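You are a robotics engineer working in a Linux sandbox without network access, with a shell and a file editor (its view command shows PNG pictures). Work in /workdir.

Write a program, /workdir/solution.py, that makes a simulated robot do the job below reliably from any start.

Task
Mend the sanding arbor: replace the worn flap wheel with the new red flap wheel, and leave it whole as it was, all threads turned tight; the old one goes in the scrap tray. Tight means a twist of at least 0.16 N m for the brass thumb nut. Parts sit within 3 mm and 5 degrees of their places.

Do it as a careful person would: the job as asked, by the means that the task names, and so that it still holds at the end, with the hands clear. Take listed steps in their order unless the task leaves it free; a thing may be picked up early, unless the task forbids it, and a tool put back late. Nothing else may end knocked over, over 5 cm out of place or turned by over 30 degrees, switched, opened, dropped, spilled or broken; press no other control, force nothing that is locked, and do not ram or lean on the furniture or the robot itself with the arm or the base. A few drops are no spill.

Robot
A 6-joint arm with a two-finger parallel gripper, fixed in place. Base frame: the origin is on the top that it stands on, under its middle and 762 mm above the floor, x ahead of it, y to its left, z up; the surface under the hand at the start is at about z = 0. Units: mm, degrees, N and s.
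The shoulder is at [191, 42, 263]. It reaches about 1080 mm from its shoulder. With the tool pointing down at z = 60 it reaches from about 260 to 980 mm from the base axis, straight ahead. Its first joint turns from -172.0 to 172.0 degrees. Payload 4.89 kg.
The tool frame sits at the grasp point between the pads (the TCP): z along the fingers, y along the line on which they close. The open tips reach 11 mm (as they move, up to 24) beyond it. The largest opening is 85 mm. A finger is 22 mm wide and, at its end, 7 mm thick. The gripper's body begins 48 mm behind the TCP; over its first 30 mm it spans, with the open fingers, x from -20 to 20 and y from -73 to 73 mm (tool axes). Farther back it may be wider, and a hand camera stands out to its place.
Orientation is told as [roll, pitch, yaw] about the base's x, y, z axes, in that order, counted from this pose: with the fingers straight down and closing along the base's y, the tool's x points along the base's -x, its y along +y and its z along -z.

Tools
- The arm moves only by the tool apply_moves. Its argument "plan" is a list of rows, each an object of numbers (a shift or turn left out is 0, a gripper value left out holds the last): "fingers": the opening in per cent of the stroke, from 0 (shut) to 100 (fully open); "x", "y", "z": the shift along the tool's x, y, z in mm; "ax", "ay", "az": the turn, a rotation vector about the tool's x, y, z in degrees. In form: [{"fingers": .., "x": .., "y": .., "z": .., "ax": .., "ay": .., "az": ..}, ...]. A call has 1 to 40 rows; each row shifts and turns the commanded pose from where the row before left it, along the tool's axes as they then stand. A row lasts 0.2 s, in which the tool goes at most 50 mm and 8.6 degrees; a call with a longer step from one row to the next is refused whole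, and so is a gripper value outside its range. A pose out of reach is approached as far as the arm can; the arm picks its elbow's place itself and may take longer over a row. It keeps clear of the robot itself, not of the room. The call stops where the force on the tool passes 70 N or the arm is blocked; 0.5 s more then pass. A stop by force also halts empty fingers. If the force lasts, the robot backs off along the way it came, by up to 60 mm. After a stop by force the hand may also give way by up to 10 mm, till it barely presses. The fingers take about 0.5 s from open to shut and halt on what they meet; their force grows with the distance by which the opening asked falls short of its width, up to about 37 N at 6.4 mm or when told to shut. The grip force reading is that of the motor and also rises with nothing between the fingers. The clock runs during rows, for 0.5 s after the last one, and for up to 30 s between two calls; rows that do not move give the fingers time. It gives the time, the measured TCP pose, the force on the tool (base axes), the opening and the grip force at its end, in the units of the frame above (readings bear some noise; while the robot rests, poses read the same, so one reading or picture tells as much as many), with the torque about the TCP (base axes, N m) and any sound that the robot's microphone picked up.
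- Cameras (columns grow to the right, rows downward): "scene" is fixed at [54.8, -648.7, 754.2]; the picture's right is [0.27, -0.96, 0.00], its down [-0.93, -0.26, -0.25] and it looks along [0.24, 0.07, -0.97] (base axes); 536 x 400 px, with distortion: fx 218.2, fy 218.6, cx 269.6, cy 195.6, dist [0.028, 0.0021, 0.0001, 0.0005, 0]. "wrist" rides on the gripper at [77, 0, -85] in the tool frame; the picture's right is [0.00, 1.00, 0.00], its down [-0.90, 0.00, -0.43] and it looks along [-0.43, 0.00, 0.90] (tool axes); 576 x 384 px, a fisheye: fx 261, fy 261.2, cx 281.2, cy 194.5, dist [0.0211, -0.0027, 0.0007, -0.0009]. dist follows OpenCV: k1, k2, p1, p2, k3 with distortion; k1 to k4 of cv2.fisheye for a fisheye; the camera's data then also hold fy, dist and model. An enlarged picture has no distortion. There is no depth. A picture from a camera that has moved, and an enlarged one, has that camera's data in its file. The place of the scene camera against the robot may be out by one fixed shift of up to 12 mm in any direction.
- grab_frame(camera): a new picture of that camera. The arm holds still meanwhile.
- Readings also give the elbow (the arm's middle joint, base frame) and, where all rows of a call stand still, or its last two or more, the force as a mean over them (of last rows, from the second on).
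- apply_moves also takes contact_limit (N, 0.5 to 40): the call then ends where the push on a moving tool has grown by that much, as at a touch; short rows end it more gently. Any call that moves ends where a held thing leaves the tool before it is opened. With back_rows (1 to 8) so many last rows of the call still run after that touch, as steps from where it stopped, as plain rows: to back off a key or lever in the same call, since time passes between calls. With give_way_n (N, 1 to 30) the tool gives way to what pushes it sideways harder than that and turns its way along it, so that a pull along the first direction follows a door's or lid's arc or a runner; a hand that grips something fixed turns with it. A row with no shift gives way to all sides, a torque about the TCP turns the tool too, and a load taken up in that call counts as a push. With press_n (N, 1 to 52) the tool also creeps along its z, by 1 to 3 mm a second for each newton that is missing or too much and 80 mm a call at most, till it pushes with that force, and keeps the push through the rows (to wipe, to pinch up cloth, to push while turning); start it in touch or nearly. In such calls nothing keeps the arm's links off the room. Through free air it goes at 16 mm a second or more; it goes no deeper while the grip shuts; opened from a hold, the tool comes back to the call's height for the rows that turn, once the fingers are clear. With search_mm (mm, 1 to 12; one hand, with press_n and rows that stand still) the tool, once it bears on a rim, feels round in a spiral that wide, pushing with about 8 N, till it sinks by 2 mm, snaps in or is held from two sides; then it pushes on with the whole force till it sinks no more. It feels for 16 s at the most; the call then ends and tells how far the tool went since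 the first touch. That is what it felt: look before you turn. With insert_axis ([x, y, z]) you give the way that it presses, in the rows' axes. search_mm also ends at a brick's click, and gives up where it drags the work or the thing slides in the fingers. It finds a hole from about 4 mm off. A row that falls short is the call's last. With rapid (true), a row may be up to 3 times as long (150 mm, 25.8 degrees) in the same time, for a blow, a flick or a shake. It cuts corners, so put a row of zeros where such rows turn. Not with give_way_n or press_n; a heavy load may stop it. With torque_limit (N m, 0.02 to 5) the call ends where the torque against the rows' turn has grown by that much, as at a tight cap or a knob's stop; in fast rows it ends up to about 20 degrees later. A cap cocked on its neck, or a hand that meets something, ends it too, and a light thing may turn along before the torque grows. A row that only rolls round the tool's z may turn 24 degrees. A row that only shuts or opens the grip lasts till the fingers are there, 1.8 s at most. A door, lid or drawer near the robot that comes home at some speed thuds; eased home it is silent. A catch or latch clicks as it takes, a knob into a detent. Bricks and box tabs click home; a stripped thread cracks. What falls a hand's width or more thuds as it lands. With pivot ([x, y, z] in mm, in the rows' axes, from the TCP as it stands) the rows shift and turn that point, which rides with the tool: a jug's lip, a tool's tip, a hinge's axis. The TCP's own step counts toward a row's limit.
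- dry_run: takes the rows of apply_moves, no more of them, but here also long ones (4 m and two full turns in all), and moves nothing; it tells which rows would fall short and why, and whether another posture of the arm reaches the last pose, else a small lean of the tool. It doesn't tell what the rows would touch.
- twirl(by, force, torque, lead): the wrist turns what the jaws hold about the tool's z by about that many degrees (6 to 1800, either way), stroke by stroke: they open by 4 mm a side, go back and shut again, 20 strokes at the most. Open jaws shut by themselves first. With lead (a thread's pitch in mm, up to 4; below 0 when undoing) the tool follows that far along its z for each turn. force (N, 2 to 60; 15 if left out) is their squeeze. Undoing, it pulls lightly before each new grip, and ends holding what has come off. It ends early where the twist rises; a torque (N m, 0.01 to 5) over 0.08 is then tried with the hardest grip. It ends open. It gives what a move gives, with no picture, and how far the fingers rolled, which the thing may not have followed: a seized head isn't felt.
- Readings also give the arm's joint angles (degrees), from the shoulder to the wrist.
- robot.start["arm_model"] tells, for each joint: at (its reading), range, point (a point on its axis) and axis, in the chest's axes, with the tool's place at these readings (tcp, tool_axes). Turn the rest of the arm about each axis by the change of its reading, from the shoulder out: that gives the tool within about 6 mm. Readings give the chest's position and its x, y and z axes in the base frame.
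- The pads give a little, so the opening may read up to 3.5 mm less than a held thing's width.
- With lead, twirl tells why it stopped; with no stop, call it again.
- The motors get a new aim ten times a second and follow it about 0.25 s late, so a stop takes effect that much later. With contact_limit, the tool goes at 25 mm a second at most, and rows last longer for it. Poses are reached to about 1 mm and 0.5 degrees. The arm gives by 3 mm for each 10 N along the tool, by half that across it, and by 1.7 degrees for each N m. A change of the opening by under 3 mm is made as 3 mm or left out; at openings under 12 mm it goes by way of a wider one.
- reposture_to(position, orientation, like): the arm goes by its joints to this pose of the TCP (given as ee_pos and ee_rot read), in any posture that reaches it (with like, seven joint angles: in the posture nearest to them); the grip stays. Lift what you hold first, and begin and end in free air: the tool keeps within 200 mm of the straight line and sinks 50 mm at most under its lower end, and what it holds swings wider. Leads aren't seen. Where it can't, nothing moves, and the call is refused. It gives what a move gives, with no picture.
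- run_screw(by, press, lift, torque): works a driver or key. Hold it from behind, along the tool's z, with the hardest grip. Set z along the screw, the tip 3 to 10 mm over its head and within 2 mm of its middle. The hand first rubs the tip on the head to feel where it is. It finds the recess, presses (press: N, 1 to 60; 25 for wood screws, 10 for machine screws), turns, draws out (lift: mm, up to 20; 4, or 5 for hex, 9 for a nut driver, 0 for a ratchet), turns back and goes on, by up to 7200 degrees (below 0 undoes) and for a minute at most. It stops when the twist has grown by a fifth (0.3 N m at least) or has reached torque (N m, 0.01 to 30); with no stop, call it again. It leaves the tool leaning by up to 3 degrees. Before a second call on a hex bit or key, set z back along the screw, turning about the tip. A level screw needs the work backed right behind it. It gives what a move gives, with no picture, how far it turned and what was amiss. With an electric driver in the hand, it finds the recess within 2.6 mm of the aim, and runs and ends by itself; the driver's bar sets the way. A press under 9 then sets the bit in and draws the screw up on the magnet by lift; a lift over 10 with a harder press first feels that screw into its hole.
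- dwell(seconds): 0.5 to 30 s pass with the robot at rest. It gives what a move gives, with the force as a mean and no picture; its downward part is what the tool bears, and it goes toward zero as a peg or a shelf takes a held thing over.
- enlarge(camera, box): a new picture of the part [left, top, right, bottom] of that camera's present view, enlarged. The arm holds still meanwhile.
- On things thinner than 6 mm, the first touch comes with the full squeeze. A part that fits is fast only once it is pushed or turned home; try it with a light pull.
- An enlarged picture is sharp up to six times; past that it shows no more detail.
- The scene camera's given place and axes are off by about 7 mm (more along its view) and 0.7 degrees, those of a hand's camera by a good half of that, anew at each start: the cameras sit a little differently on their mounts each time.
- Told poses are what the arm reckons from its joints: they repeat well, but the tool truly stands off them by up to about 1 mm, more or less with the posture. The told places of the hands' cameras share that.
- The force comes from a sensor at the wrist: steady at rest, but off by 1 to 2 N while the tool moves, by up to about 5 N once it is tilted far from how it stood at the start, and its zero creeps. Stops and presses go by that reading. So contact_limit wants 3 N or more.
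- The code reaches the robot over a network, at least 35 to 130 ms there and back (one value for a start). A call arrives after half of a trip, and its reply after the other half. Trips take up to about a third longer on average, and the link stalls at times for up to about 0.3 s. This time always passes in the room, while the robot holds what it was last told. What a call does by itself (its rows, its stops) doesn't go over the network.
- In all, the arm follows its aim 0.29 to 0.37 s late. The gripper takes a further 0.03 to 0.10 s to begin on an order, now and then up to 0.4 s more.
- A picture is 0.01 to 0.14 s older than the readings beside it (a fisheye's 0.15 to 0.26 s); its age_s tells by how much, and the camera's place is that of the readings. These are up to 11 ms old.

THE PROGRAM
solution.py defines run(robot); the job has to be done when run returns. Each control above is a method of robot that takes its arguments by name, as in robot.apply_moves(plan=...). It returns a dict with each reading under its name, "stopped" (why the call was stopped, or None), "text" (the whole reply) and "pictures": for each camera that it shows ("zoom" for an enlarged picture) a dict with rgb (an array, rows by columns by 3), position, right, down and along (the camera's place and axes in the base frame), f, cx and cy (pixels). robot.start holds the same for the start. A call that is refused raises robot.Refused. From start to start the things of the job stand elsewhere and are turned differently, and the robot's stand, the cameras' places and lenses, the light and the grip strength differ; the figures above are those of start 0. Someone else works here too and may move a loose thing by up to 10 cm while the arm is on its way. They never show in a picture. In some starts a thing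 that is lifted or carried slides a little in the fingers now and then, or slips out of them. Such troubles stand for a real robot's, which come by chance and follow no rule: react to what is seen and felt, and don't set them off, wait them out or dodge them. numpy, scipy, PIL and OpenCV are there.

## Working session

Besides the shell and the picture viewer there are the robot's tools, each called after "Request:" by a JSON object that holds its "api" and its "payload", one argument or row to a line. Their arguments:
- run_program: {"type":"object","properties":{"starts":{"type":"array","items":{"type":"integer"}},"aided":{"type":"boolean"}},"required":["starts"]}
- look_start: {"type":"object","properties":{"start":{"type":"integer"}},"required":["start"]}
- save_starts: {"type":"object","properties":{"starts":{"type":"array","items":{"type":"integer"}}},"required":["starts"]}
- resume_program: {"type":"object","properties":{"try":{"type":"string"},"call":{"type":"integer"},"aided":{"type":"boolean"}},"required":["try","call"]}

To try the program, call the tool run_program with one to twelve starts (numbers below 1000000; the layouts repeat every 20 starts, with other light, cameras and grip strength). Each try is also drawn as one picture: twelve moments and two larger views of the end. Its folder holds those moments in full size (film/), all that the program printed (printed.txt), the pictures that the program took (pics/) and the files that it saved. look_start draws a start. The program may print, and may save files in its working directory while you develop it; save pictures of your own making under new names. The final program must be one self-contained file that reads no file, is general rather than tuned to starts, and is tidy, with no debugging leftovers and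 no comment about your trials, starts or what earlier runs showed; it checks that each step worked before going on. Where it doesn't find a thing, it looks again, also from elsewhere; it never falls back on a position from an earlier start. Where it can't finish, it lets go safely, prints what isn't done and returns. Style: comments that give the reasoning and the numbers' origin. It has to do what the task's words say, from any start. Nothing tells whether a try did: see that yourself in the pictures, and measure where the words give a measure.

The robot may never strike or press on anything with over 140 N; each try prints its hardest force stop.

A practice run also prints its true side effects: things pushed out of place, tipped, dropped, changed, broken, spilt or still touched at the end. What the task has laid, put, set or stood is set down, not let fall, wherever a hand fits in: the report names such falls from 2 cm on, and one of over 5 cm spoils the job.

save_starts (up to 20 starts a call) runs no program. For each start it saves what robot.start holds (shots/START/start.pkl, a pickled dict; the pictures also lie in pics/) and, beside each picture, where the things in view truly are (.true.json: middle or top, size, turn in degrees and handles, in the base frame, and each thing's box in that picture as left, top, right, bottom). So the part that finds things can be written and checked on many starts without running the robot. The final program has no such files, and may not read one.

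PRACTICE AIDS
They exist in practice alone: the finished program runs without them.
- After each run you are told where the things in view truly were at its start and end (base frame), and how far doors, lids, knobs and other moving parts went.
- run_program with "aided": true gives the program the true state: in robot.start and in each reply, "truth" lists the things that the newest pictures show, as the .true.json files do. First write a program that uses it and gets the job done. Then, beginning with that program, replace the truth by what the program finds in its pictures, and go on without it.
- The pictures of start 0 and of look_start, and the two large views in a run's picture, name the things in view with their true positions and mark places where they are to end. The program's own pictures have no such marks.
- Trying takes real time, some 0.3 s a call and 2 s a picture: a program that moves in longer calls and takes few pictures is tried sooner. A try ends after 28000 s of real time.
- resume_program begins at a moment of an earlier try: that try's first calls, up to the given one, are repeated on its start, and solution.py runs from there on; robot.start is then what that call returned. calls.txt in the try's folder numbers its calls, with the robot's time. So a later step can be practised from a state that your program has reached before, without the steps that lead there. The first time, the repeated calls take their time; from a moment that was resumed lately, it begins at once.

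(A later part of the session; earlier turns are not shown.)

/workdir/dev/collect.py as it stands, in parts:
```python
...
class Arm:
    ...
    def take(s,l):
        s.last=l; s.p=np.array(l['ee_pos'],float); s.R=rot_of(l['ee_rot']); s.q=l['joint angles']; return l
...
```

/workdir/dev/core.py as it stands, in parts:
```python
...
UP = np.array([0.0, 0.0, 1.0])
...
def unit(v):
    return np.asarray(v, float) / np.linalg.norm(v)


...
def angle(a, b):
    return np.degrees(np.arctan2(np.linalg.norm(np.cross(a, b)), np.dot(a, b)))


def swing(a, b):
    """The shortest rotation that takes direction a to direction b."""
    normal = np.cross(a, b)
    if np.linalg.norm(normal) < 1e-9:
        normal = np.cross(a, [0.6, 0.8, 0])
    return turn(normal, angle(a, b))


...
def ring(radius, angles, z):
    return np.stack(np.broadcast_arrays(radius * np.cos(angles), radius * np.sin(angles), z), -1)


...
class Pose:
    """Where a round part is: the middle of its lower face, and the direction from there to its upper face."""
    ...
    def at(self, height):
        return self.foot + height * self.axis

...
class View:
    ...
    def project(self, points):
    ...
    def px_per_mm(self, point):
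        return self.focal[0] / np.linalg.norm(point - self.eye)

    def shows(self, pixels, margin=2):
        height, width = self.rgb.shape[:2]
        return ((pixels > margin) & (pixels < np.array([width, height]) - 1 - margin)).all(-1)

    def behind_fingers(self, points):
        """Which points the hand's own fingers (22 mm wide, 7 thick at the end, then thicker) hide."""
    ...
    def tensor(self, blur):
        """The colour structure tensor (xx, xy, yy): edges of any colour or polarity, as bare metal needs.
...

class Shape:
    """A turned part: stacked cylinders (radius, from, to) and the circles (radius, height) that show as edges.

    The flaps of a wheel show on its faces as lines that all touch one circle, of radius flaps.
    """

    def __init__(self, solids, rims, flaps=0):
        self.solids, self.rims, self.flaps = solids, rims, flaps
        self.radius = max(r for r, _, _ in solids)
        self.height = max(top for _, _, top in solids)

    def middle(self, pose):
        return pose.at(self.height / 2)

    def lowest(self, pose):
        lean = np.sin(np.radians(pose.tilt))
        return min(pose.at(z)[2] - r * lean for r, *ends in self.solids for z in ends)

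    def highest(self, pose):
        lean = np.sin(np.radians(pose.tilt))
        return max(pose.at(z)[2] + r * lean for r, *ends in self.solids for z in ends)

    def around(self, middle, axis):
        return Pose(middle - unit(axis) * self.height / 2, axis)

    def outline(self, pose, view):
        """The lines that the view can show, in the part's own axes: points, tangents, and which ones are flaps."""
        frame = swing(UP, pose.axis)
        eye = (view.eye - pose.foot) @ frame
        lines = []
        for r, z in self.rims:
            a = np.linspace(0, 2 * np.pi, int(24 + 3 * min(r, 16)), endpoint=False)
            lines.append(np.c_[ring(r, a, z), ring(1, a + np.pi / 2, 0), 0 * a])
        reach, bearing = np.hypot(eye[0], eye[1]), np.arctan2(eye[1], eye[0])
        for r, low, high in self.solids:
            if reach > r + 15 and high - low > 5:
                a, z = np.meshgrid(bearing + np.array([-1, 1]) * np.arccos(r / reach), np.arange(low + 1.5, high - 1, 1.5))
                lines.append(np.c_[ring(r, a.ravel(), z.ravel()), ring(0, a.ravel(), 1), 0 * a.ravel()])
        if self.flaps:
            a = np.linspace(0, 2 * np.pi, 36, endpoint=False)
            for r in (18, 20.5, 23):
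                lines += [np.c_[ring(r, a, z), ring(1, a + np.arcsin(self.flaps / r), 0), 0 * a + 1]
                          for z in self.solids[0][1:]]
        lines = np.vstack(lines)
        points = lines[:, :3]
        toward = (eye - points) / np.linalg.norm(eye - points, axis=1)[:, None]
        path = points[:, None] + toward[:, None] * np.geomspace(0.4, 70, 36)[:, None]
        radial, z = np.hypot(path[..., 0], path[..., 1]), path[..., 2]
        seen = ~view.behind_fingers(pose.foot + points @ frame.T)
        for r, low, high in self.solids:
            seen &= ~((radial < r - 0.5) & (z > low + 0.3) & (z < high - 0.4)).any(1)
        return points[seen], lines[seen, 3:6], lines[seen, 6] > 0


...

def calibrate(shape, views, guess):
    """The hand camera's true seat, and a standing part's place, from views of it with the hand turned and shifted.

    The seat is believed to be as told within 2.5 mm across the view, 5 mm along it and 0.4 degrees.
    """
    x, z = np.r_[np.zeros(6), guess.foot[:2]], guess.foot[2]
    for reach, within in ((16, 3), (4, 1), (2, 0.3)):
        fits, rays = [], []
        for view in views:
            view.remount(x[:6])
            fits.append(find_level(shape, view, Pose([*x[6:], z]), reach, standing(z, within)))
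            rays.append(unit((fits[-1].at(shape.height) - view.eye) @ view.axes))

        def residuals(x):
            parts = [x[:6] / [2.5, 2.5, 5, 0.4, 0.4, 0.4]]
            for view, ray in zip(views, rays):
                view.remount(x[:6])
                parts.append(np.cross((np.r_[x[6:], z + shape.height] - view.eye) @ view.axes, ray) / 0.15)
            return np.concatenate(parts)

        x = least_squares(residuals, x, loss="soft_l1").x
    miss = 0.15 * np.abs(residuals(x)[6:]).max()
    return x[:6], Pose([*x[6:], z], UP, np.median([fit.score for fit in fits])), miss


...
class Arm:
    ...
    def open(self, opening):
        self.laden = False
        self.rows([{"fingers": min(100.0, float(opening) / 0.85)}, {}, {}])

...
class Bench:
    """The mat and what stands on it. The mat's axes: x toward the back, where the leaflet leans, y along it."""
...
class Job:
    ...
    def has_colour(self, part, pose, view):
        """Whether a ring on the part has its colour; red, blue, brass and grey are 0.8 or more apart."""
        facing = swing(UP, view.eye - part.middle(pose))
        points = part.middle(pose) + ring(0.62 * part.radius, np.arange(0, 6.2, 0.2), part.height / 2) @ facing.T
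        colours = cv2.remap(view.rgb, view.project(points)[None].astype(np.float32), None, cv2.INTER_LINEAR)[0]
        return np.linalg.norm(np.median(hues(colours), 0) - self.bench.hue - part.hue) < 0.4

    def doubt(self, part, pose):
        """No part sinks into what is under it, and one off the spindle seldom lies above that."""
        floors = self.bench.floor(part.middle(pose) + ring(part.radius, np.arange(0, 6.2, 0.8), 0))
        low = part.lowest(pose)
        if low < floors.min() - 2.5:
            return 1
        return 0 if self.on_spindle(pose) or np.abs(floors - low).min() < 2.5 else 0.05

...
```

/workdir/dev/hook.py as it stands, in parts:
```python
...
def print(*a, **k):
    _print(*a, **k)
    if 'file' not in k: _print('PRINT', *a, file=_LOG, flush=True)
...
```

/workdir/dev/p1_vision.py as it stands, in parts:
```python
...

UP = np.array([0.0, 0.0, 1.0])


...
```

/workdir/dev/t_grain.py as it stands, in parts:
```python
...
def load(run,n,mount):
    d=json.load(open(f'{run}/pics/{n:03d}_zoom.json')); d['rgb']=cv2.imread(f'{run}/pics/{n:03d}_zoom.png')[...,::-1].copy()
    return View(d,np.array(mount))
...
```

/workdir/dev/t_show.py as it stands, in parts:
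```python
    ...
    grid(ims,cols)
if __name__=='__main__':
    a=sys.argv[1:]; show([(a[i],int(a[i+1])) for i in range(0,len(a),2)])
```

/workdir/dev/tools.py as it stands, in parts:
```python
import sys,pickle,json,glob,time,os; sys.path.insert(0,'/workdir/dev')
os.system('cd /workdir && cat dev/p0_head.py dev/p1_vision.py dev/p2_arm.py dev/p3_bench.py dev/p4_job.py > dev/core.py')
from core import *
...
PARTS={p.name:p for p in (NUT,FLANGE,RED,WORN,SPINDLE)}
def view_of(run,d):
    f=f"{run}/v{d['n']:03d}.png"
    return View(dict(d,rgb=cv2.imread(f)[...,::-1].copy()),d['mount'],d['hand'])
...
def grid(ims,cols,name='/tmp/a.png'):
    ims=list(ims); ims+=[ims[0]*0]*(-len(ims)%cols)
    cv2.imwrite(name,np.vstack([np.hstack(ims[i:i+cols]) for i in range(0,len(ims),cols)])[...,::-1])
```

```bash
cd /workdir && python - <<'EOF'
p='dev/p1_vision.py'; s=open(p).read()
a=s.index("class Shape:"); b=s.index("def calibrate(")
new='''class Shape:
    """A turned part: stacked cylinders (radius, from, to) and the circles (radius, height) that show as edges.

    The flaps of a wheel show on its side as lines along its axis, and on its faces as lines that all touch one
    circle, of radius flaps.
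    """
    EDGE, FACE_FLAP, SIDE_FLAP = range(3)

    def __init__(self, solids, rims, flaps=0):
        self.solids, self.rims, self.flaps = solids, rims, flaps
        self.radius = max(r for r, _, _ in solids)
        self.height = max(top for _, _, top in solids)

    def middle(self, pose):
        return pose.at(self.height / 2)

    def lowest(self, pose):
        lean = np.sin(np.radians(pose.tilt))
        return min(pose.at(z)[2] - r * lean for r, *ends in self.solids for z in ends)

    def highest(self, pose):
        lean = np.sin(np.radians(pose.tilt))
        return max(pose.at(z)[2] + r * lean for r, *ends in self.solids for z in ends)

    def around(self, middle, axis, score=0.0):
        return Pose(middle - unit(axis) * self.height / 2, axis, score)

    def outline(self, pose, view):
        """The lines that the view can show, in the part's own axes: points, tangents and kinds."""
        frame = swing(UP, pose.axis)
        eye = (view.eye - pose.foot) @ frame
        reach, bearing = np.hypot(eye[0], eye[1]), np.arctan2(eye[1], eye[0])
        lines = []

        def add(points, tangents, kind):
            lines.append(np.c_[points.reshape(-1, 3), tangents.reshape(-1, 3), np.full(points.size // 3, kind)])

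        for r, z in self.rims:
            a = np.linspace(0, 2 * np.pi, int(24 + 3 * min(r, 16)), endpoint=False)
            add(ring(r, a, z), ring(1, a + np.pi / 2, 0), self.EDGE)
        for r, low, high in self.solids:
            if reach > r + 15 and high - low > 5:
                sides = bearing + np.array([-1, 1]) * np.arccos(r / reach)
                a, z = np.meshgrid(sides, np.arange(low + 1.5, high - 1, 1.5))
                add(ring(r, a, z), ring(0, a, 1), self.EDGE)
        if self.flaps:
            r, low, high = self.solids[0]
            a = np.linspace(0, 2 * np.pi, 36, endpoint=False)
            for across, z in itertools.product((18, 20.5, 23), (low, high)):
                add(ring(across, a, z), ring(1, a + np.arcsin(self.flaps / across), 0), self.FACE_FLAP)
            if reach > abs(eye[2]):
                a, z = np.meshgrid(bearing + np.linspace(-1, 1, 19), np.linspace(low + 3, high - 3, 5))
                add(ring(r, a, z), ring(0, a, 1), self.SIDE_FLAP)
        lines = np.vstack(lines)
        points = lines[:, :3]
        toward = (eye - points) / np.linalg.norm(eye - points, axis=1)[:, None]
        path = points[:, None] + toward[:, None] * np.geomspace(0.4, 70, 24)[:, None]
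        radial, z = np.hypot(path[..., 0], path[..., 1]), path[..., 2]
        seen = ~view.behind_fingers(pose.foot + points @ frame.T)
        for r, low, high in self.solids:
            seen &= ~((radial < r - 0.5) & (z > low + 0.3) & (z < high - 0.4)).any(1)
        return points[seen], lines[seen, 3:6], lines[seen, 6]


def drawn(view, pose, points, tangents):
    """Pixels and unit normals of a part's lines."""
    frame = swing(UP, pose.axis)
    pixels = view.project(pose.foot + points @ frame.T)
    along = view.project(pose.foot + (points + 0.1 * tangents) @ frame.T) - pixels
    along /= np.linalg.norm(along, axis=1)[:, None] + 1e-9
    return pixels, along[:, ::-1] * [1, -1]


def shares(normals):
    """Weights that give each of four directions the same say, so that one long straight edge proves little."""
    kinds = np.rint(np.angle(normals @ [1, 1j]) * 4 / np.pi).astype(int) % 4
    return 0.25 / (np.bincount(kinds, minlength=4)[kinds] + 2)


def agreement(shape, view, pose, scale, smear):
    """A map of how well the picture's lines would run along the outline (1 at best) with the part's middle there."""
    step = max(1, int(smear * scale))
    pixels, normals = drawn(view, pose, *shape.outline(pose, view)[:2])
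    cells = np.rint((pixels - view.project(shape.middle(pose))) / step).astype(int)
    half = np.abs(cells).max(initial=1)
    kernel = np.zeros((2 * half + 1, 2 * half + 1), np.complex64)
    np.add.at(kernel, (cells[:, 1] + half, cells[:, 0] + half), shares(normals) * (normals @ [1, 1j]) ** 2)
    field = view.grain(scale, smear)[::step, ::step]
    return sum(cv2.filter2D(np.float32(part(field)), -1, np.float32(part(kernel)), borderType=cv2.BORDER_CONSTANT)
               for part in (np.real, np.imag))


def slide(shape, views, poses, reach, rise, smear):
    """Each of some poses, shifted by up to reach across and rise up or down to where the views agree with it best."""
    middle = shape.middle(poses[0])
    across, upward = (smear * np.arange(-int(limit / smear), int(limit / smear) + 1) for limit in (reach, rise))
    spots = middle + np.stack(np.meshgrid(across, across, upward), -1).reshape(-1, 3)
    scales = [view.px_per_mm(middle) for view in views]
    cells = [np.rint(view.project(spots) / max(1, int(smear * scale))).astype(int).T + 1
             for view, scale in zip(views, scales)]
    found = []
    for pose in poses:
        total = 0
        for view, scale, (u, v) in zip(views, scales, cells):
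            votes = np.pad(agreement(shape, view, pose, scale, smear), 1)
            if len(views) > 1:
                # The views' rays may miss each other by a millimetre.
                votes = (votes + cv2.dilate(votes, np.ones((3, 3)))) / 2
            total = total + votes.take(np.ravel_multi_index((v, u), votes.shape, mode="clip"))
        found.append(shape.around(spots[total.argmax()], pose.axis, total.max() / len(views)))
    return sorted(found, key=lambda pose: -pose.score)


def snap(view, pixels, normals, scale, spread):
    """For each outline point: the offset (px) along its normal to the likeliest edge, and that edge's weight."""
    offsets = np.linspace(-2.5, 2.5, 31) * spread * scale
    path = pixels[:, None] + normals[:, None] * offsets[:, None]
    xx, xy, yy = (map_coordinates(part, [path[..., 1], path[..., 0]], order=1, mode="nearest")
                  for part in view.tensor(0.3 * spread * scale))
    nx, ny = normals[:, :1], normals[:, 1:]
    across = nx * nx * xx + 2 * nx * ny * xy + ny * ny * yy
    left, here, right = (np.sqrt(np.maximum(across[:, i:29 + i], 0)) for i in range(3))
    clear = np.clip((2 * across - xx - yy) / (xx + yy + 40), 0, 1)[:, 1:-1]
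    merit = clear * ((here >= left) & (here > right)) * np.exp(-0.5 * (offsets[1:-1] / (spread * scale)) ** 2)
    rows, best = np.arange(len(pixels)), (merit * here ** 0.3).argmax(1)
    left, here, right = left[rows, best], here[rows, best], right[rows, best]
    between = np.clip(0.5 * (right - left) / np.maximum(2 * here - left - right, 1e-6), -0.5, 0.5)
    return offsets[best + 1] + between * (offsets[1] - offsets[0]), merit[rows, best] * view.shows(pixels)


def matches(shape, view, pose, astray, spread):
    """Points of the part, the picture's lines on which they should lie (a pixel and a normal), weights, and a score.

    An edge's point belongs on the nearest edge. A flap's line, as the picture shows it, has to touch the flaps'
    circle; the flaps on the side only add to the score. The whole picture is taken to be astray by some pixels.
    """
    points, tangents, kinds = shape.outline(pose, view)
    pixels, normals = drawn(view, pose, points, tangents)
    pixels, share, flap = pixels + astray, shares(normals), kinds != Shape.EDGE
    scale = view.px_per_mm(shape.middle(pose))
    offsets, weights = snap(view, pixels, normals, scale, max(spread, 0.9 / scale))
    if flap.any():
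        grain = map_coordinates(view.grain(scale, 1.0), pixels[flap].T[::-1], order=1)
        skew = np.angle(grain * (normals[flap] @ [1, -1j]) ** 2, deg=True) / 2
        offsets[flap], weights[flap] = 0, np.abs(grain) * np.exp(-0.5 * (skew / (6 + 4 * spread)) ** 2)
        normals[flap] = ring(1, np.angle(grain) / 2, 0)[:, :2]
        points[flap] -= tangents[flap] * (points[flap] * tangents[flap]).sum(1)[:, None]
    pulls = normals / scale * np.sqrt(weights * (kinds != Shape.SIDE_FLAP))[:, None]
    return points, pixels + normals * offsets[:, None], pulls, weights @ share


def refine(shape, views, pose, belief=None, spreads=(1.2, 0.8, 0.5, 0.3, 0.3)):
    """Pull a pose onto the lines in the views, with a search band (mm) that narrows.

    belief(pose) gives further residuals, each in units of its standard deviation. The score of the result is
    the share of the outline that has a line on it.
    """
    # The hand's told place is only good to 1 mm, so each of several views may be shifted a little as a whole.
    slack = np.array([[view.px_per_mm(pose.foot) * (len(views) > 1)] for view in views]) / 2
    astray = np.zeros((len(views), 2))
    for spread in spreads:
        frame, middle = swing(UP, pose.axis), shape.middle(pose)
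        terms = [matches(shape, view, pose, shift, spread) for view, shift in zip(views, slack * astray)]

        def moved(x):
            tipped = Rotation.from_rotvec(frame[:, :2] @ x[3:5], degrees=True).as_matrix() @ frame
            return shape.around(middle + x[:3], tipped[:, 2]), tipped, astray + x[5:].reshape(-1, 2)

        def residuals(x):
            trial, tipped, shifts = moved(x)
            # Neighbouring points err together, so each counts as if good to 1 mm only.
            parts = [((view.project(trial.foot + points @ tipped.T) + shift - goals) * pulls).sum(1)
                     for view, shift, (points, goals, pulls, _) in zip(views, slack * shifts, terms)]
            return np.concatenate(parts + [0.02 * x, shifts.ravel()] + ([belief(trial)] if belief else []))

        steps = np.eye(5 + astray.size)
        base = residuals(0 * steps[0])
        slopes = np.array([(residuals(0.01 * step) - base) / 0.01 for step in steps]).T
        pose, _, astray = moved(np.linalg.lstsq(slopes, -base, rcond=None)[0])
    pose.score = float(np.mean([score for *_, score in terms]))
    return pose


def standing(z, within=0.3):
    """The belief that a part stands upright on a face at height z."""
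    return lambda pose: np.r_[pose.axis[:2] / np.radians(0.3), (pose.foot[2] - z) / within]


def find_level(shape, view, guess, reach, belief):
    """Fit a part that is within reach of the guess, about as high and turned alike."""
    for limit, smear in ((reach, 0.8), (2, 0.3)):
        guess, = slide(shape, [view], [guess], limit, 0, smear)
    return refine(shape, [view], guess, belief)


def find_any(shape, views, middle, reach, doubt):
    """The likeliest pose of a part within reach of a point, however it lies; doubt(pose) is taken off its score.

    On a level face it stands upright, stands on its head or lies on its side; else it leans on something.
    Each of these is rarer than the one before and has more freedom to fit, so it has to score somewhat better.
    """
    def axes(*tilts):
        return [ring(np.sin(t), a, np.cos(t)) for t in np.radians(tilts) for a in np.radians(range(0, 360, 30))]

    def level(pose):
        return pose.axis[:2] / np.radians(0.1)

    def sideways(pose):
        return pose.axis[2:] / np.radians(0.1)

    def neighbours(pose, belief, by):
        ways = [] if belief is level else np.arange(0, 2 * np.pi, np.pi / 3)
        near = [pose.axis] + [swing(UP, pose.axis) @ ring(np.radians(by), way, 1) for way in ways]
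        return [shape.around(shape.middle(pose), axis * [1, 1, belief is not sideways]) for axis in near]

    best = Pose(middle)
    for handicap, belief, guesses in ((0, level, [UP]), (0.03, level, [-UP]), (0.04, sideways, axes(90)),
                                      (0.06, None, axes(20, 45, 70, 110, 135, 160))):
        for pose in slide(shape, views, [shape.around(middle, axis) for axis in guesses], reach, reach, 1.3)[:4]:
            for by, limit, smear in ((12, 8, 1.0), (6, 3, 0.7)):
                pose = slide(shape, views, neighbours(pose, belief, by), limit, limit, smear)[0]
            pose = refine(shape, views, pose, belief)
            pose.score -= handicap + doubt(pose)
            best = max(best, pose, key=lambda p: p.score)
    return best


'''
open(p,'w').write(s[:a]+new+s[b:])
EOF
cat > dev/t_data.py <<'EOF'
import sys; sys.path.insert(0,'/workdir/dev')
from tools import *
import core, multiprocessing as mp
cv2.setNumThreads(1)
def samples(pattern='runs/0*/data.pkl'):
    out=[]
    for f in sorted(glob.glob(pattern)):
        for i,r in enumerate(pickle.load(open(f,'rb'))): out.append((os.path.dirname(f),i,r))
    return out
def job_of(r):
    j=Job.__new__(Job); b=Bench.__new__(Bench); vars(b).update(r['bench']); j.bench=b; j.stack=[PARTS[n] for n in r['stack']]; j.where={}; return j
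def ok(part,pose,t):
    dt=abs(pose.tilt-t['tilt'])
    return np.linalg.norm(part.middle(pose)-t['centre'])<3 and dt<6
def one(a):
    run,i,r=a; part=PARTS[r['part']]; j=job_of(r); t=r['truth']
    vs=[view_of(run,d) for d in r['views']]; rng=np.random.default_rng(i)
    t0=time.process_time()
    p2=find_any(part,[vs[0],vs[2]],r['middle']+rng.uniform(-14,14,3),35,lambda p:j.doubt(part,p)); t1=time.process_time()
    p4=find_any(part,vs,r['middle'],16,lambda p:j.doubt(part,p)); t2=time.process_time()
    return f"{run[5:]:12} {i} {part.name[:6]} {str(t['centre']).replace('.0',''):18} t{t['tilt']:<3} | "+' | '.join(f"{'ok ' if ok(part,p,t) else 'BAD'} {p.score:.2f} d{np.linalg.norm(part.middle(p)-t['centre']):4.1f} t{p.tilt:3.0f} c{sum(j.has_colour(part,p,v) for v in vs)}" for p in (p2,p4))+f" {t1-t0:.1f}s {t2-t1:.1f}s",(p2.foot,p2.axis,p2.score),(p4.foot,p4.axis,p4.score)
if __name__=='__main__':
    S=samples()
    if len(sys.argv)>1: S=[s for s in S if eval(sys.argv[1],dict(t=s[2]['truth'],run=s[0],i=s[1],part=s[2]['part']))]
    with mp.Pool(2) as P: R=P.map(one,S,1)
    for r in R: print(r[0])
    pickle.dump({(s[0],s[1]):r[1:] for s,r in zip(S,R)},open('/tmp/res.pkl','wb'))
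EOF
time python dev/t_data.py
```

```text
018_start23  0 brass  [161, -581, 20]    t0   | ok  0.59 d 1.6 t  0 c3 | ok  0.50 d 1.6 t  0 c3 3.6s 6.4s
018_start23  1 brass  [199, -761, 20]    t0   | ok  0.52 d 1.5 t  0 c4 | ok  0.56 d 1.6 t  0 c4 3.3s 6.4s
018_start23  2 brass  [296, -715, 20]    t0   | ok  0.51 d 0.7 t  0 c4 | ok  0.49 d 0.8 t  0 c4 3.2s 6.4s
018_start23  3 clampi [195, -670, 111]   t0   | ok  0.59 d 1.1 t  0 c4 | ok  0.56 d 1.1 t  0 c4 3.4s 7.5s
018_start23  4 clampi [195, -669, 111]   t0   | ok  0.60 d 0.4 t  0 c4 | ok  0.59 d 0.5 t  0 c4 3.4s 6.8s
018_start23  5 clampi [195, -670, 111]   t0   | ok  0.60 d 1.2 t  0 c4 | ok  0.58 d 1.3 t  0 c4 3.5s 7.0s
018_start23  6 worn f [278, -726, 38]    t155 | ok  0.52 d 0.8 t155 c4 | ok  0.55 d 0.8 t155 c4 4.2s 8.7s
018_start23  7 worn f [55, -976, 29]     t90  | BAD 0.30 d 3.5 t 90 c4 | BAD 0.06 d15.9 t  0 c4 4.2s 10.2s
018_start23  8 red fl [308, -458, 27]    t0   | ok  0.54 d 0.7 t  0 c4 | ok  0.54 d 0.7 t  0 c4 4.0s 8.4s
018_start23  9 red fl [180, -541, 35]    t162 | ok  0.62 d 1.5 t163 c4 | ok  0.52 d 1.4 t163 c4 4.3s 9.3s
018_start30  0 brass  [246, -627, 20]    t0   | ok  0.59 d 1.2 t  0 c4 | ok  0.58 d 1.3 t  0 c4 3.3s 6.6s
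018_start30  1 brass  [137, -791, 27]    t90  | ok  0.46 d 1.0 t 90 c3 | ok  0.32 d 1.0 t 90 c3 3.2s 7.0s
018_start30  2 clampi [-103, -765, 7]    t180 | ok  0.54 d 0.6 t180 c4 | ok  0.43 d 0.6 t180 c4 3.6s 7.1s
018_start30  3 worn f [255, -673, 27]    t180 | ok  0.47 d 1.5 t180 c4 | ok  0.45 d 1.4 t180 c4 4.3s 8.1s
018_start30  4 worn f [258, -665, 41]    t90  | ok  0.33 d 2.4 t 90 c4 | ok  0.35 d 2.1 t 90 c4 4.1s 8.8s
018_start30  5 red fl [13, -655, 29]     t90  | ok  0.23 d 2.0 t 90 c3 | ok  0.23 d 1.7 t 90 c3 4.3s 9.6s
018_start30  6 red fl [13, -655, 29]     t90  | ok  0.23 d 2.9 t 90 c3 | ok  0.17 d 2.9 t 90 c3 4.3s 9.4s
018_start61  0 brass  [411, -725, 12]    t21  | ok  0.48 d 1.4 t 21 c4 | ok  0.51 d 1.4 t 21 c4 3.4s 6.6s
018_start61  1 brass  [72, -529, 8]      t0   | ok  0.58 d 1.2 t  0 c3 | ok  0.47 d 1.2 t  0 c3 3.6s 7.3s
018_start61  2 clampi [208, -632, 121]   t41  | ok  0.55 d 0.9 t 41 c4 | ok  0.48 d 0.8 t 41 c4 3.8s 7.5s
018_start61  3 clampi [213, -636, 111]   t0   | ok  0.52 d 1.2 t  0 c4 | ok  0.51 d 1.2 t  0 c4 3.7s 7.1s
018_start61  4 clampi [297, -554, 19]    t0   | ok  0.61 d 0.8 t  0 c4 | ok  0.59 d 0.8 t  0 c4 3.4s 6.7s
018_start61  5 worn f [290, -601, 27]    t0   | ok  0.48 d 0.5 t  0 c4 | ok  0.49 d 0.6 t  0 c4 4.5s 8.9s
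018_start61  6 worn f [332, -590, 27]    t0   | ok  0.50 d 1.2 t  0 c4 | ok  0.50 d 1.1 t  0 c4 4.5s 8.8s
018_start61  7 red fl [273, -633, 41]    t90  | ok  0.29 d 2.1 t 90 c4 | ok  0.28 d 1.9 t 90 c4 4.4s 9.0s
018_start61  8 red fl [196, -494, 27]    t0   | ok  0.59 d 0.9 t  0 c4 | ok  0.56 d 0.9 t  0 c4 4.2s 9.7s
018_start64  0 brass  [80, -795, 8]      t0   | ok  0.60 d 1.2 t  0 c3 | ok  0.54 d 0.7 t  0 c3 3.6s 7.4s
018_start64  1 brass  [302, -659, 27]    t90  | ok  0.35 d 1.0 t 90 c4 | ok  0.40 d 1.0 t 90 c4 3.8s 7.4s
018_start66  0 brass  [296, -584, 27]    t90  | ok  0.40 d 1.1 t 90 c4 | ok  0.46 d 1.1 t 90 c4 3.5s 7.0s
018_start66  1 brass  [285, -692, 20]    t0   | ok  0.61 d 1.2 t  0 c4 | ok  0.61 d 1.1 t  0 c4 3.6s 6.6s
018_start66  2 brass  [252, -755, 20]    t0   | ok  0.63 d 1.1 t  0 c4 | ok  0.65 d 1.1 t  0 c4 2.9s 6.7s
018_start66  3 clampi [298, -606, 19]    t0   | ok  0.69 d 1.2 t  0 c4 | ok  0.68 d 1.1 t  0 c4 3.6s 7.3s
018_start66  4 clampi [146, -543, 19]    t180 | ok  0.66 d 1.1 t180 c4 | ok  0.58 d 1.1 t180 c4 3.4s 6.9s
018_start66  5 clampi [146, -543, 19]    t180 | ok  0.67 d 1.0 t180 c4 | ok  0.61 d 1.1 t180 c4 3.5s 7.3s
018_start66  6 worn f [175, -697, 81]    t90  | BAD 0.31 d 4.3 t 90 c4 | BAD 0.29 d 3.2 t 90 c4 5.4s 10.3s
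018_start67  0 brass  [103, -767, 20]    t0   | ok  0.63 d 1.1 t  0 c4 | ok  0.57 d 1.0 t  0 c4 3.7s 7.1s
018_start67  1 brass  [189, -819, 20]    t180 | ok  0.56 d 1.0 t180 c4 | ok  0.56 d 1.1 t180 c4 3.6s 6.8s
018_start67  2 brass  [71, -842, 8]      t180 | ok  0.51 d 0.5 t180 c4 | ok  0.48 d 0.7 t180 c4 3.6s 7.4s
018_start67  3 clampi [334, -659, 19]    t0   | ok  0.67 d 1.0 t  0 c4 | ok  0.65 d 0.9 t  0 c4 3.5s 7.4s
018_start67  4 clampi [273, -852, 19]    t0   | ok  0.63 d 0.7 t  0 c4 | ok  0.64 d 0.8 t  0 c4 3.6s 7.2s
018_start67  5 clampi [267, -689, 19]    t0   | ok  0.68 d 0.8 t  0 c4 | ok  0.63 d 0.7 t  0 c4 3.7s 7.2s
018_start67  6 worn f [77, -804, 22]     t14  | ok  0.60 d 1.1 t 14 c4 | ok  0.44 d 0.7 t 13 c4 4.9s 9.7s
018_start67  7 worn f [230, -601, 27]    t0   | ok  0.55 d 1.2 t  0 c4 | ok  0.56 d 1.3 t  0 c4 4.4s 9.6s
018_start67  8 red fl [115, -677, 41]    t90  | ok  0.32 d 2.3 t 90 c3 | ok  0.32 d 1.0 t 90 c3 5.1s 9.9s
018_start67  9 red fl [272, -648, 29]    t4   | ok  0.51 d 1.5 t  4 c4 | ok  0.50 d 1.7 t  4 c4 4.9s 9.7s
018_start69  0 brass  [301, -613, 20]    t180 | ok  0.54 d 1.0 t180 c1 | ok  0.42 d 1.1 t180 c2 3.8s 7.3s
018_start69  1 clampi [354, -565, 19]    t0   | ok  0.71 d 0.7 t  0 c4 | ok  0.69 d 0.8 t  0 c4 3.6s 6.9s
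018_start69  2 clampi [386, -615, 19]    t0   | ok  0.71 d 0.7 t  0 c4 | ok  0.69 d 0.5 t  0 c4 3.3s 6.7s
018_start69  3 clampi [76, -701, 7]      t180 | ok  0.66 d 1.6 t180 c4 | ok  0.62 d 1.8 t180 c4 3.5s 6.8s
018_start69  4 worn f [97, -612, 15]     t0   | ok  0.63 d 1.3 t  0 c4 | ok  0.54 d 1.4 t  0 c4 4.5s 7.4s
018_start69  5 worn f [270, -579, 67]    t0   | ok  0.51 d 1.2 t  0 c4 | ok  0.53 d 1.5 t  0 c4 3.7s 7.4s
018_start69  6 red fl [330, -555, 27]    t0   | ok  0.62 d 0.8 t  0 c4 | ok  0.60 d 0.8 t  0 c4 3.5s 6.7s
018_start69  7 red fl [237, -707, 41]    t90  | ok  0.40 d 1.6 t 90 c3 | ok  0.29 d 1.6 t 90 c3 3.4s 7.7s
018_start72  0 brass  [39, -681, 20]     t0   | ok  0.53 d 1.0 t  0 c3 | ok  0.42 d 1.0 t  0 c3 2.6s 5.9s
018_start72  1 brass  [39, -681, 20]     t0   | ok  0.54 d 0.9 t  0 c4 | ok  0.50 d 0.9 t  0 c4 2.5s 5.5s
018_start72  2 brass  [308, -686, 24]    t81  | BAD 0.24 d 1.2 t 90 c4 | ok  0.39 d 0.8 t 81 c4 2.5s 5.6s
018_start72  3 clampi [173, -728, 19]    t0   | ok  0.53 d 0.8 t  0 c4 | ok  0.46 d 0.8 t  0 c4 2.8s 5.7s
018_start78  0 brass  [182, 645, 20]     t180 | ok  0.61 d 0.9 t180 c4 | ok  0.58 d 0.9 t180 c4 2.7s 6.0s
018_start78  1 brass  [137, 627, 20]     t0   | ok  0.66 d 1.1 t  0 c4 | ok  0.65 d 1.1 t  0 c4 2.9s 5.4s
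018_start78  2 brass  [258, 685, 20]     t0   | ok  0.61 d 1.1 t  0 c4 | ok  0.58 d 0.9 t  0 c4 2.7s 5.2s
018_start78  3 clampi [153, 676, 19]     t0   | ok  0.70 d 1.0 t  0 c4 | ok  0.68 d 0.9 t  0 c4 2.6s 5.4s
018_start78  4 clampi [169, 683, 19]     t0   | ok  0.71 d 0.7 t  0 c4 | ok  0.68 d 0.6 t  0 c4 2.6s 5.4s
018_start78  5 clampi [118, 667, 19]     t0   | ok  0.69 d 0.7 t  0 c4 | ok  0.67 d 0.7 t  0 c4 2.4s 5.1s
018_start78  6 worn f [152, 625, 41]     t90  | ok  0.33 d 1.5 t 90 c4 | ok  0.32 d 1.5 t 90 c4 3.4s 6.6s
018_start78  7 worn f [183, 679, 27]     t0   | ok  0.58 d 1.0 t  0 c4 | ok  0.58 d 0.9 t  0 c4 3.0s 6.7s
018_start78  8 red fl [307, 726, 43]     t42  | ok  0.44 d 1.4 t 40 c4 | ok  0.45 d 1.2 t 41 c4 3.3s 6.9s
018_start78  9 red fl [132, 591, 27]     t0   | ok  0.63 d 0.6 t  0 c4 | ok  0.62 d 0.7 t  0 c4 3.3s 6.4s
real	6m15.426s
user	12m19.361s
sys	0m1.831s
```

```bash
cd /workdir && cat > dev/t_show2.py <<'EOF'
import sys; sys.path.insert(0,'/workdir/dev')
from t_data import *
res=pickle.load(open('/tmp/res.pkl','rb')); ims=[]
for run,i,r in samples():
    if eval(sys.argv[1],dict(t=r['truth'],run=run,i=i,part=r['part'])):
        part=PARTS[r['part']]; pose=Pose(*res[run,i][int(sys.argv[2])])
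        for d in r['views']:
            v=view_of(run,d); im=v.rgb.copy()
            pts,goals,pulls,sc=matches(part,v,pose,np.zeros(2),0.5)
            P,T,K=part.outline(pose,v); px,_=drawn(v,pose,P,T); w=(pulls**2).sum(1)*v.px_per_mm(part.middle(pose))**2
            for (a,b),k,ww in zip(px,K,w):
                cv2.circle(im,(int(a),int(b)),2,(255,255,0) if k==2 else (0,255,0) if ww>0.4 else (255,0,255),-1)
            im=cv2.resize(im,(380,380),interpolation=cv2.INTER_AREA); cv2.putText(im,f"{run[9:]} {i} {sc:.2f}",(3,14),0,.5,(255,255,0),1); ims.append(im)
grid(ims[:16],4)
EOF
python dev/t_show2.py "t['tilt']==90 and 'wheel' in part and run[-2:] in '23 30 61' and i!=6" 0
```

```text
(no output)
```

View /tmp/a.png

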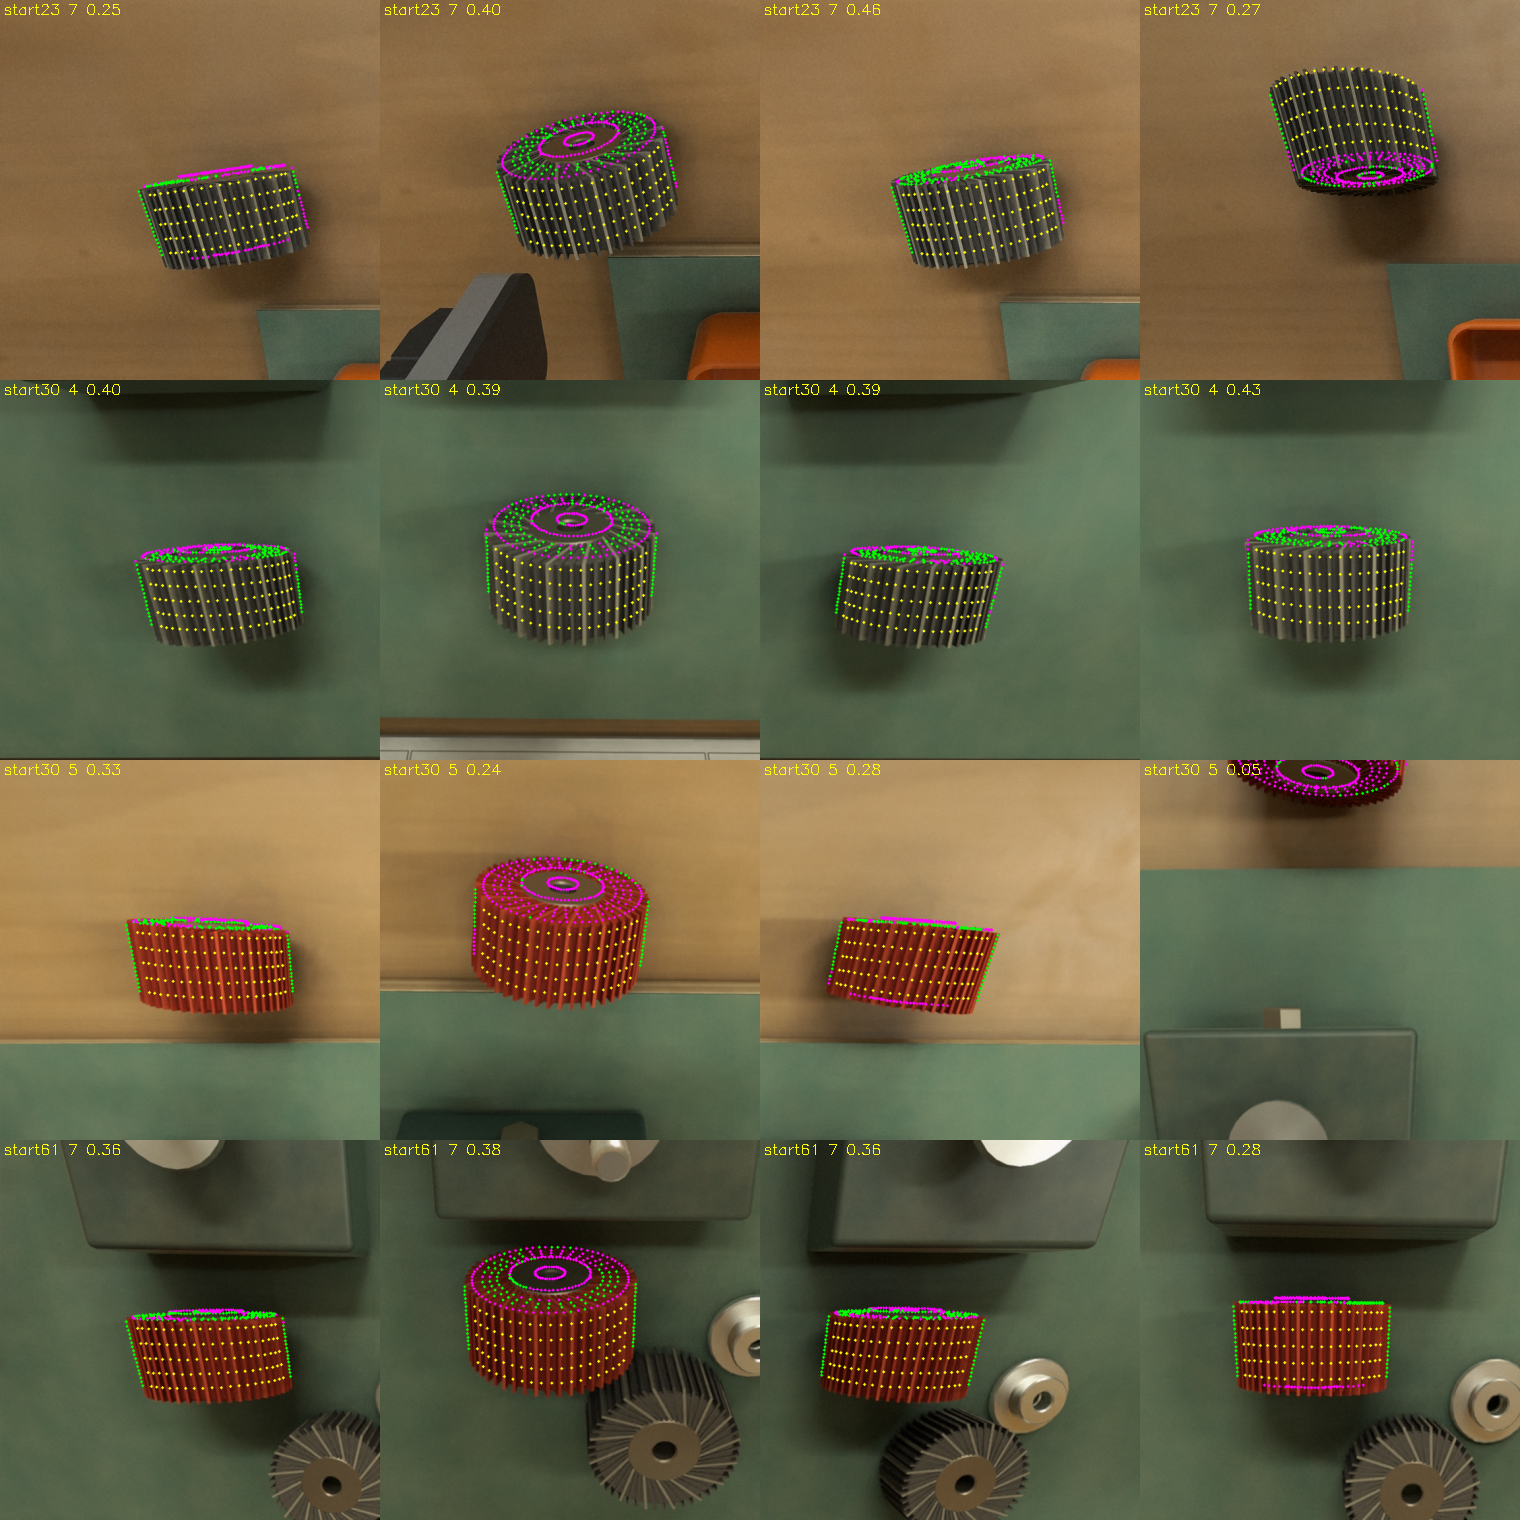

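```bash
cd /workdir && python - <<'EOF'
p='dev/p1_vision.py'; s=open(p).read()
old=s[s.index("        for r, z in self.rims:\n"):s.index("        lines = np.vstack(lines)")]
new='''        def circle(r, z):
            a = np.linspace(0, 2 * np.pi, int(24 + 3 * min(r, 16)), endpoint=False)
            add(ring(r, a, z), ring(1, a + np.pi / 2, 0), self.EDGE)

        for r, low, high in self.solids:
            if reach > r + 15 and high - low > 5:
                sides = bearing + np.array([-1, 1]) * np.arccos(r / reach)
                a, z = np.meshgrid(sides, np.arange(low + 1.5, high - 1, 1.5))
                add(ring(r, a, z), ring(0, a, 1), self.EDGE)
        steepness = abs(eye[2] - self.height / 2) / max(reach, 1)
        # Seen nearly edge-on, a wheel's face lies hidden behind the ends of its flaps.
        if steepness > 0.3 or not self.flaps:
            for r, z in self.rims:
                circle(r, z)
        if self.flaps and steepness > 0.3:
            a = np.linspace(0, 2 * np.pi, 36, endpoint=False)
            for r, z in itertools.product((18, 20.5, 23), FZ):
                add(ring(r, a, z), ring(1, a + np.arcsin(self.flaps / r), 0), self.FACE_FLAP)
        if self.flaps and steepness < 1:
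            a, z = np.meshgrid(bearing + np.linspace(-1, 1, 19), np.linspace(4, self.height - 4, 5))
            add(ring(self.radius, a, z), ring(0, a, 1), self.SIDE_FLAP)
            for z in EZ:
                circle(ER[0], z)
'''
s=s.replace(old,new).replace("UP = np.array([0.0, 0.0, 1.0])","UP = np.array([0.0, 0.0, 1.0])\nFZ=[1.5,28.5]; EZ=[0.,30.]; ER=[28.6]"); open(p,'w').write(s)
EOF
cat > dev/t_var.py <<'EOF'
import sys; sys.path.insert(0,'/workdir/dev')
from t_data import *
res=pickle.load(open('/tmp/res.pkl','rb'))
S=[(run,i,r,[view_of(run,d) for d in r['views'][:3]]) for run,i,r in samples() if 'wheel' in r['part']]
def test(name,side):
    out=[]
    for run,i,r,vs in S:
        if (r['truth']['tilt']==90)!=side: continue
        part=PARTS[r['part']]; p=Pose(*res[run,i][0])
        p=refine(part,vs,p,(lambda p:p.axis[2:]/0.002) if side else None,spreads=(1.5,1.2,.8,.5,.3,.3))
        out.append((p.score,np.linalg.norm(part.middle(p)-r['truth']['centre'])))
    out=np.array(out); print(name,'score',out[:,0].mean().round(3),out[:,0].min().round(2),'err',out[:,1].mean().round(2),out[:,1].max().round(2))
for fz in ([1.5,28.5],[0.7,29.3],[0,30]):
    core.FZ[:]=fz; test(f'FZ {fz} flat',False); test(f'FZ {fz} side',True)
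for ez in ([0,30],[0.5,29.5],[1,29]):
  for er in (28.6,27.5):
    core.EZ[:]=ez; core.ER[0]=er; test(f'EZ {ez} {er}',True)
EOF
python dev/t_var.py
```

```text
FZ [1.5, 28.5] flat score 0.567 0.45 err 1.11 1.67
FZ [1.5, 28.5] side score 0.347 0.28 err 1.64 3.38
FZ [0.7, 29.3] flat score 0.578 0.5 err 1.06 1.49
FZ [0.7, 29.3] side score 0.362 0.28 err 1.38 2.75
FZ [0, 30] flat score 0.532 0.47 err 1.2 1.69
FZ [0, 30] side score 0.362 0.27 err 1.35 2.44
EZ [0, 30] 28.6 score 0.362 0.27 err 1.35 2.44
EZ [0, 30] 27.5 score 0.346 0.27 err 1.4 2.69
EZ [0.5, 29.5] 28.6 score 0.369 0.27 err 1.54 2.37
EZ [0.5, 29.5] 27.5 score 0.346 0.29 err 1.53 2.35
EZ [1, 29] 28.6 score 0.351 0.28 err 1.71 2.91
EZ [1, 29] 27.5 score 0.348 0.29 err 1.68 2.65
```

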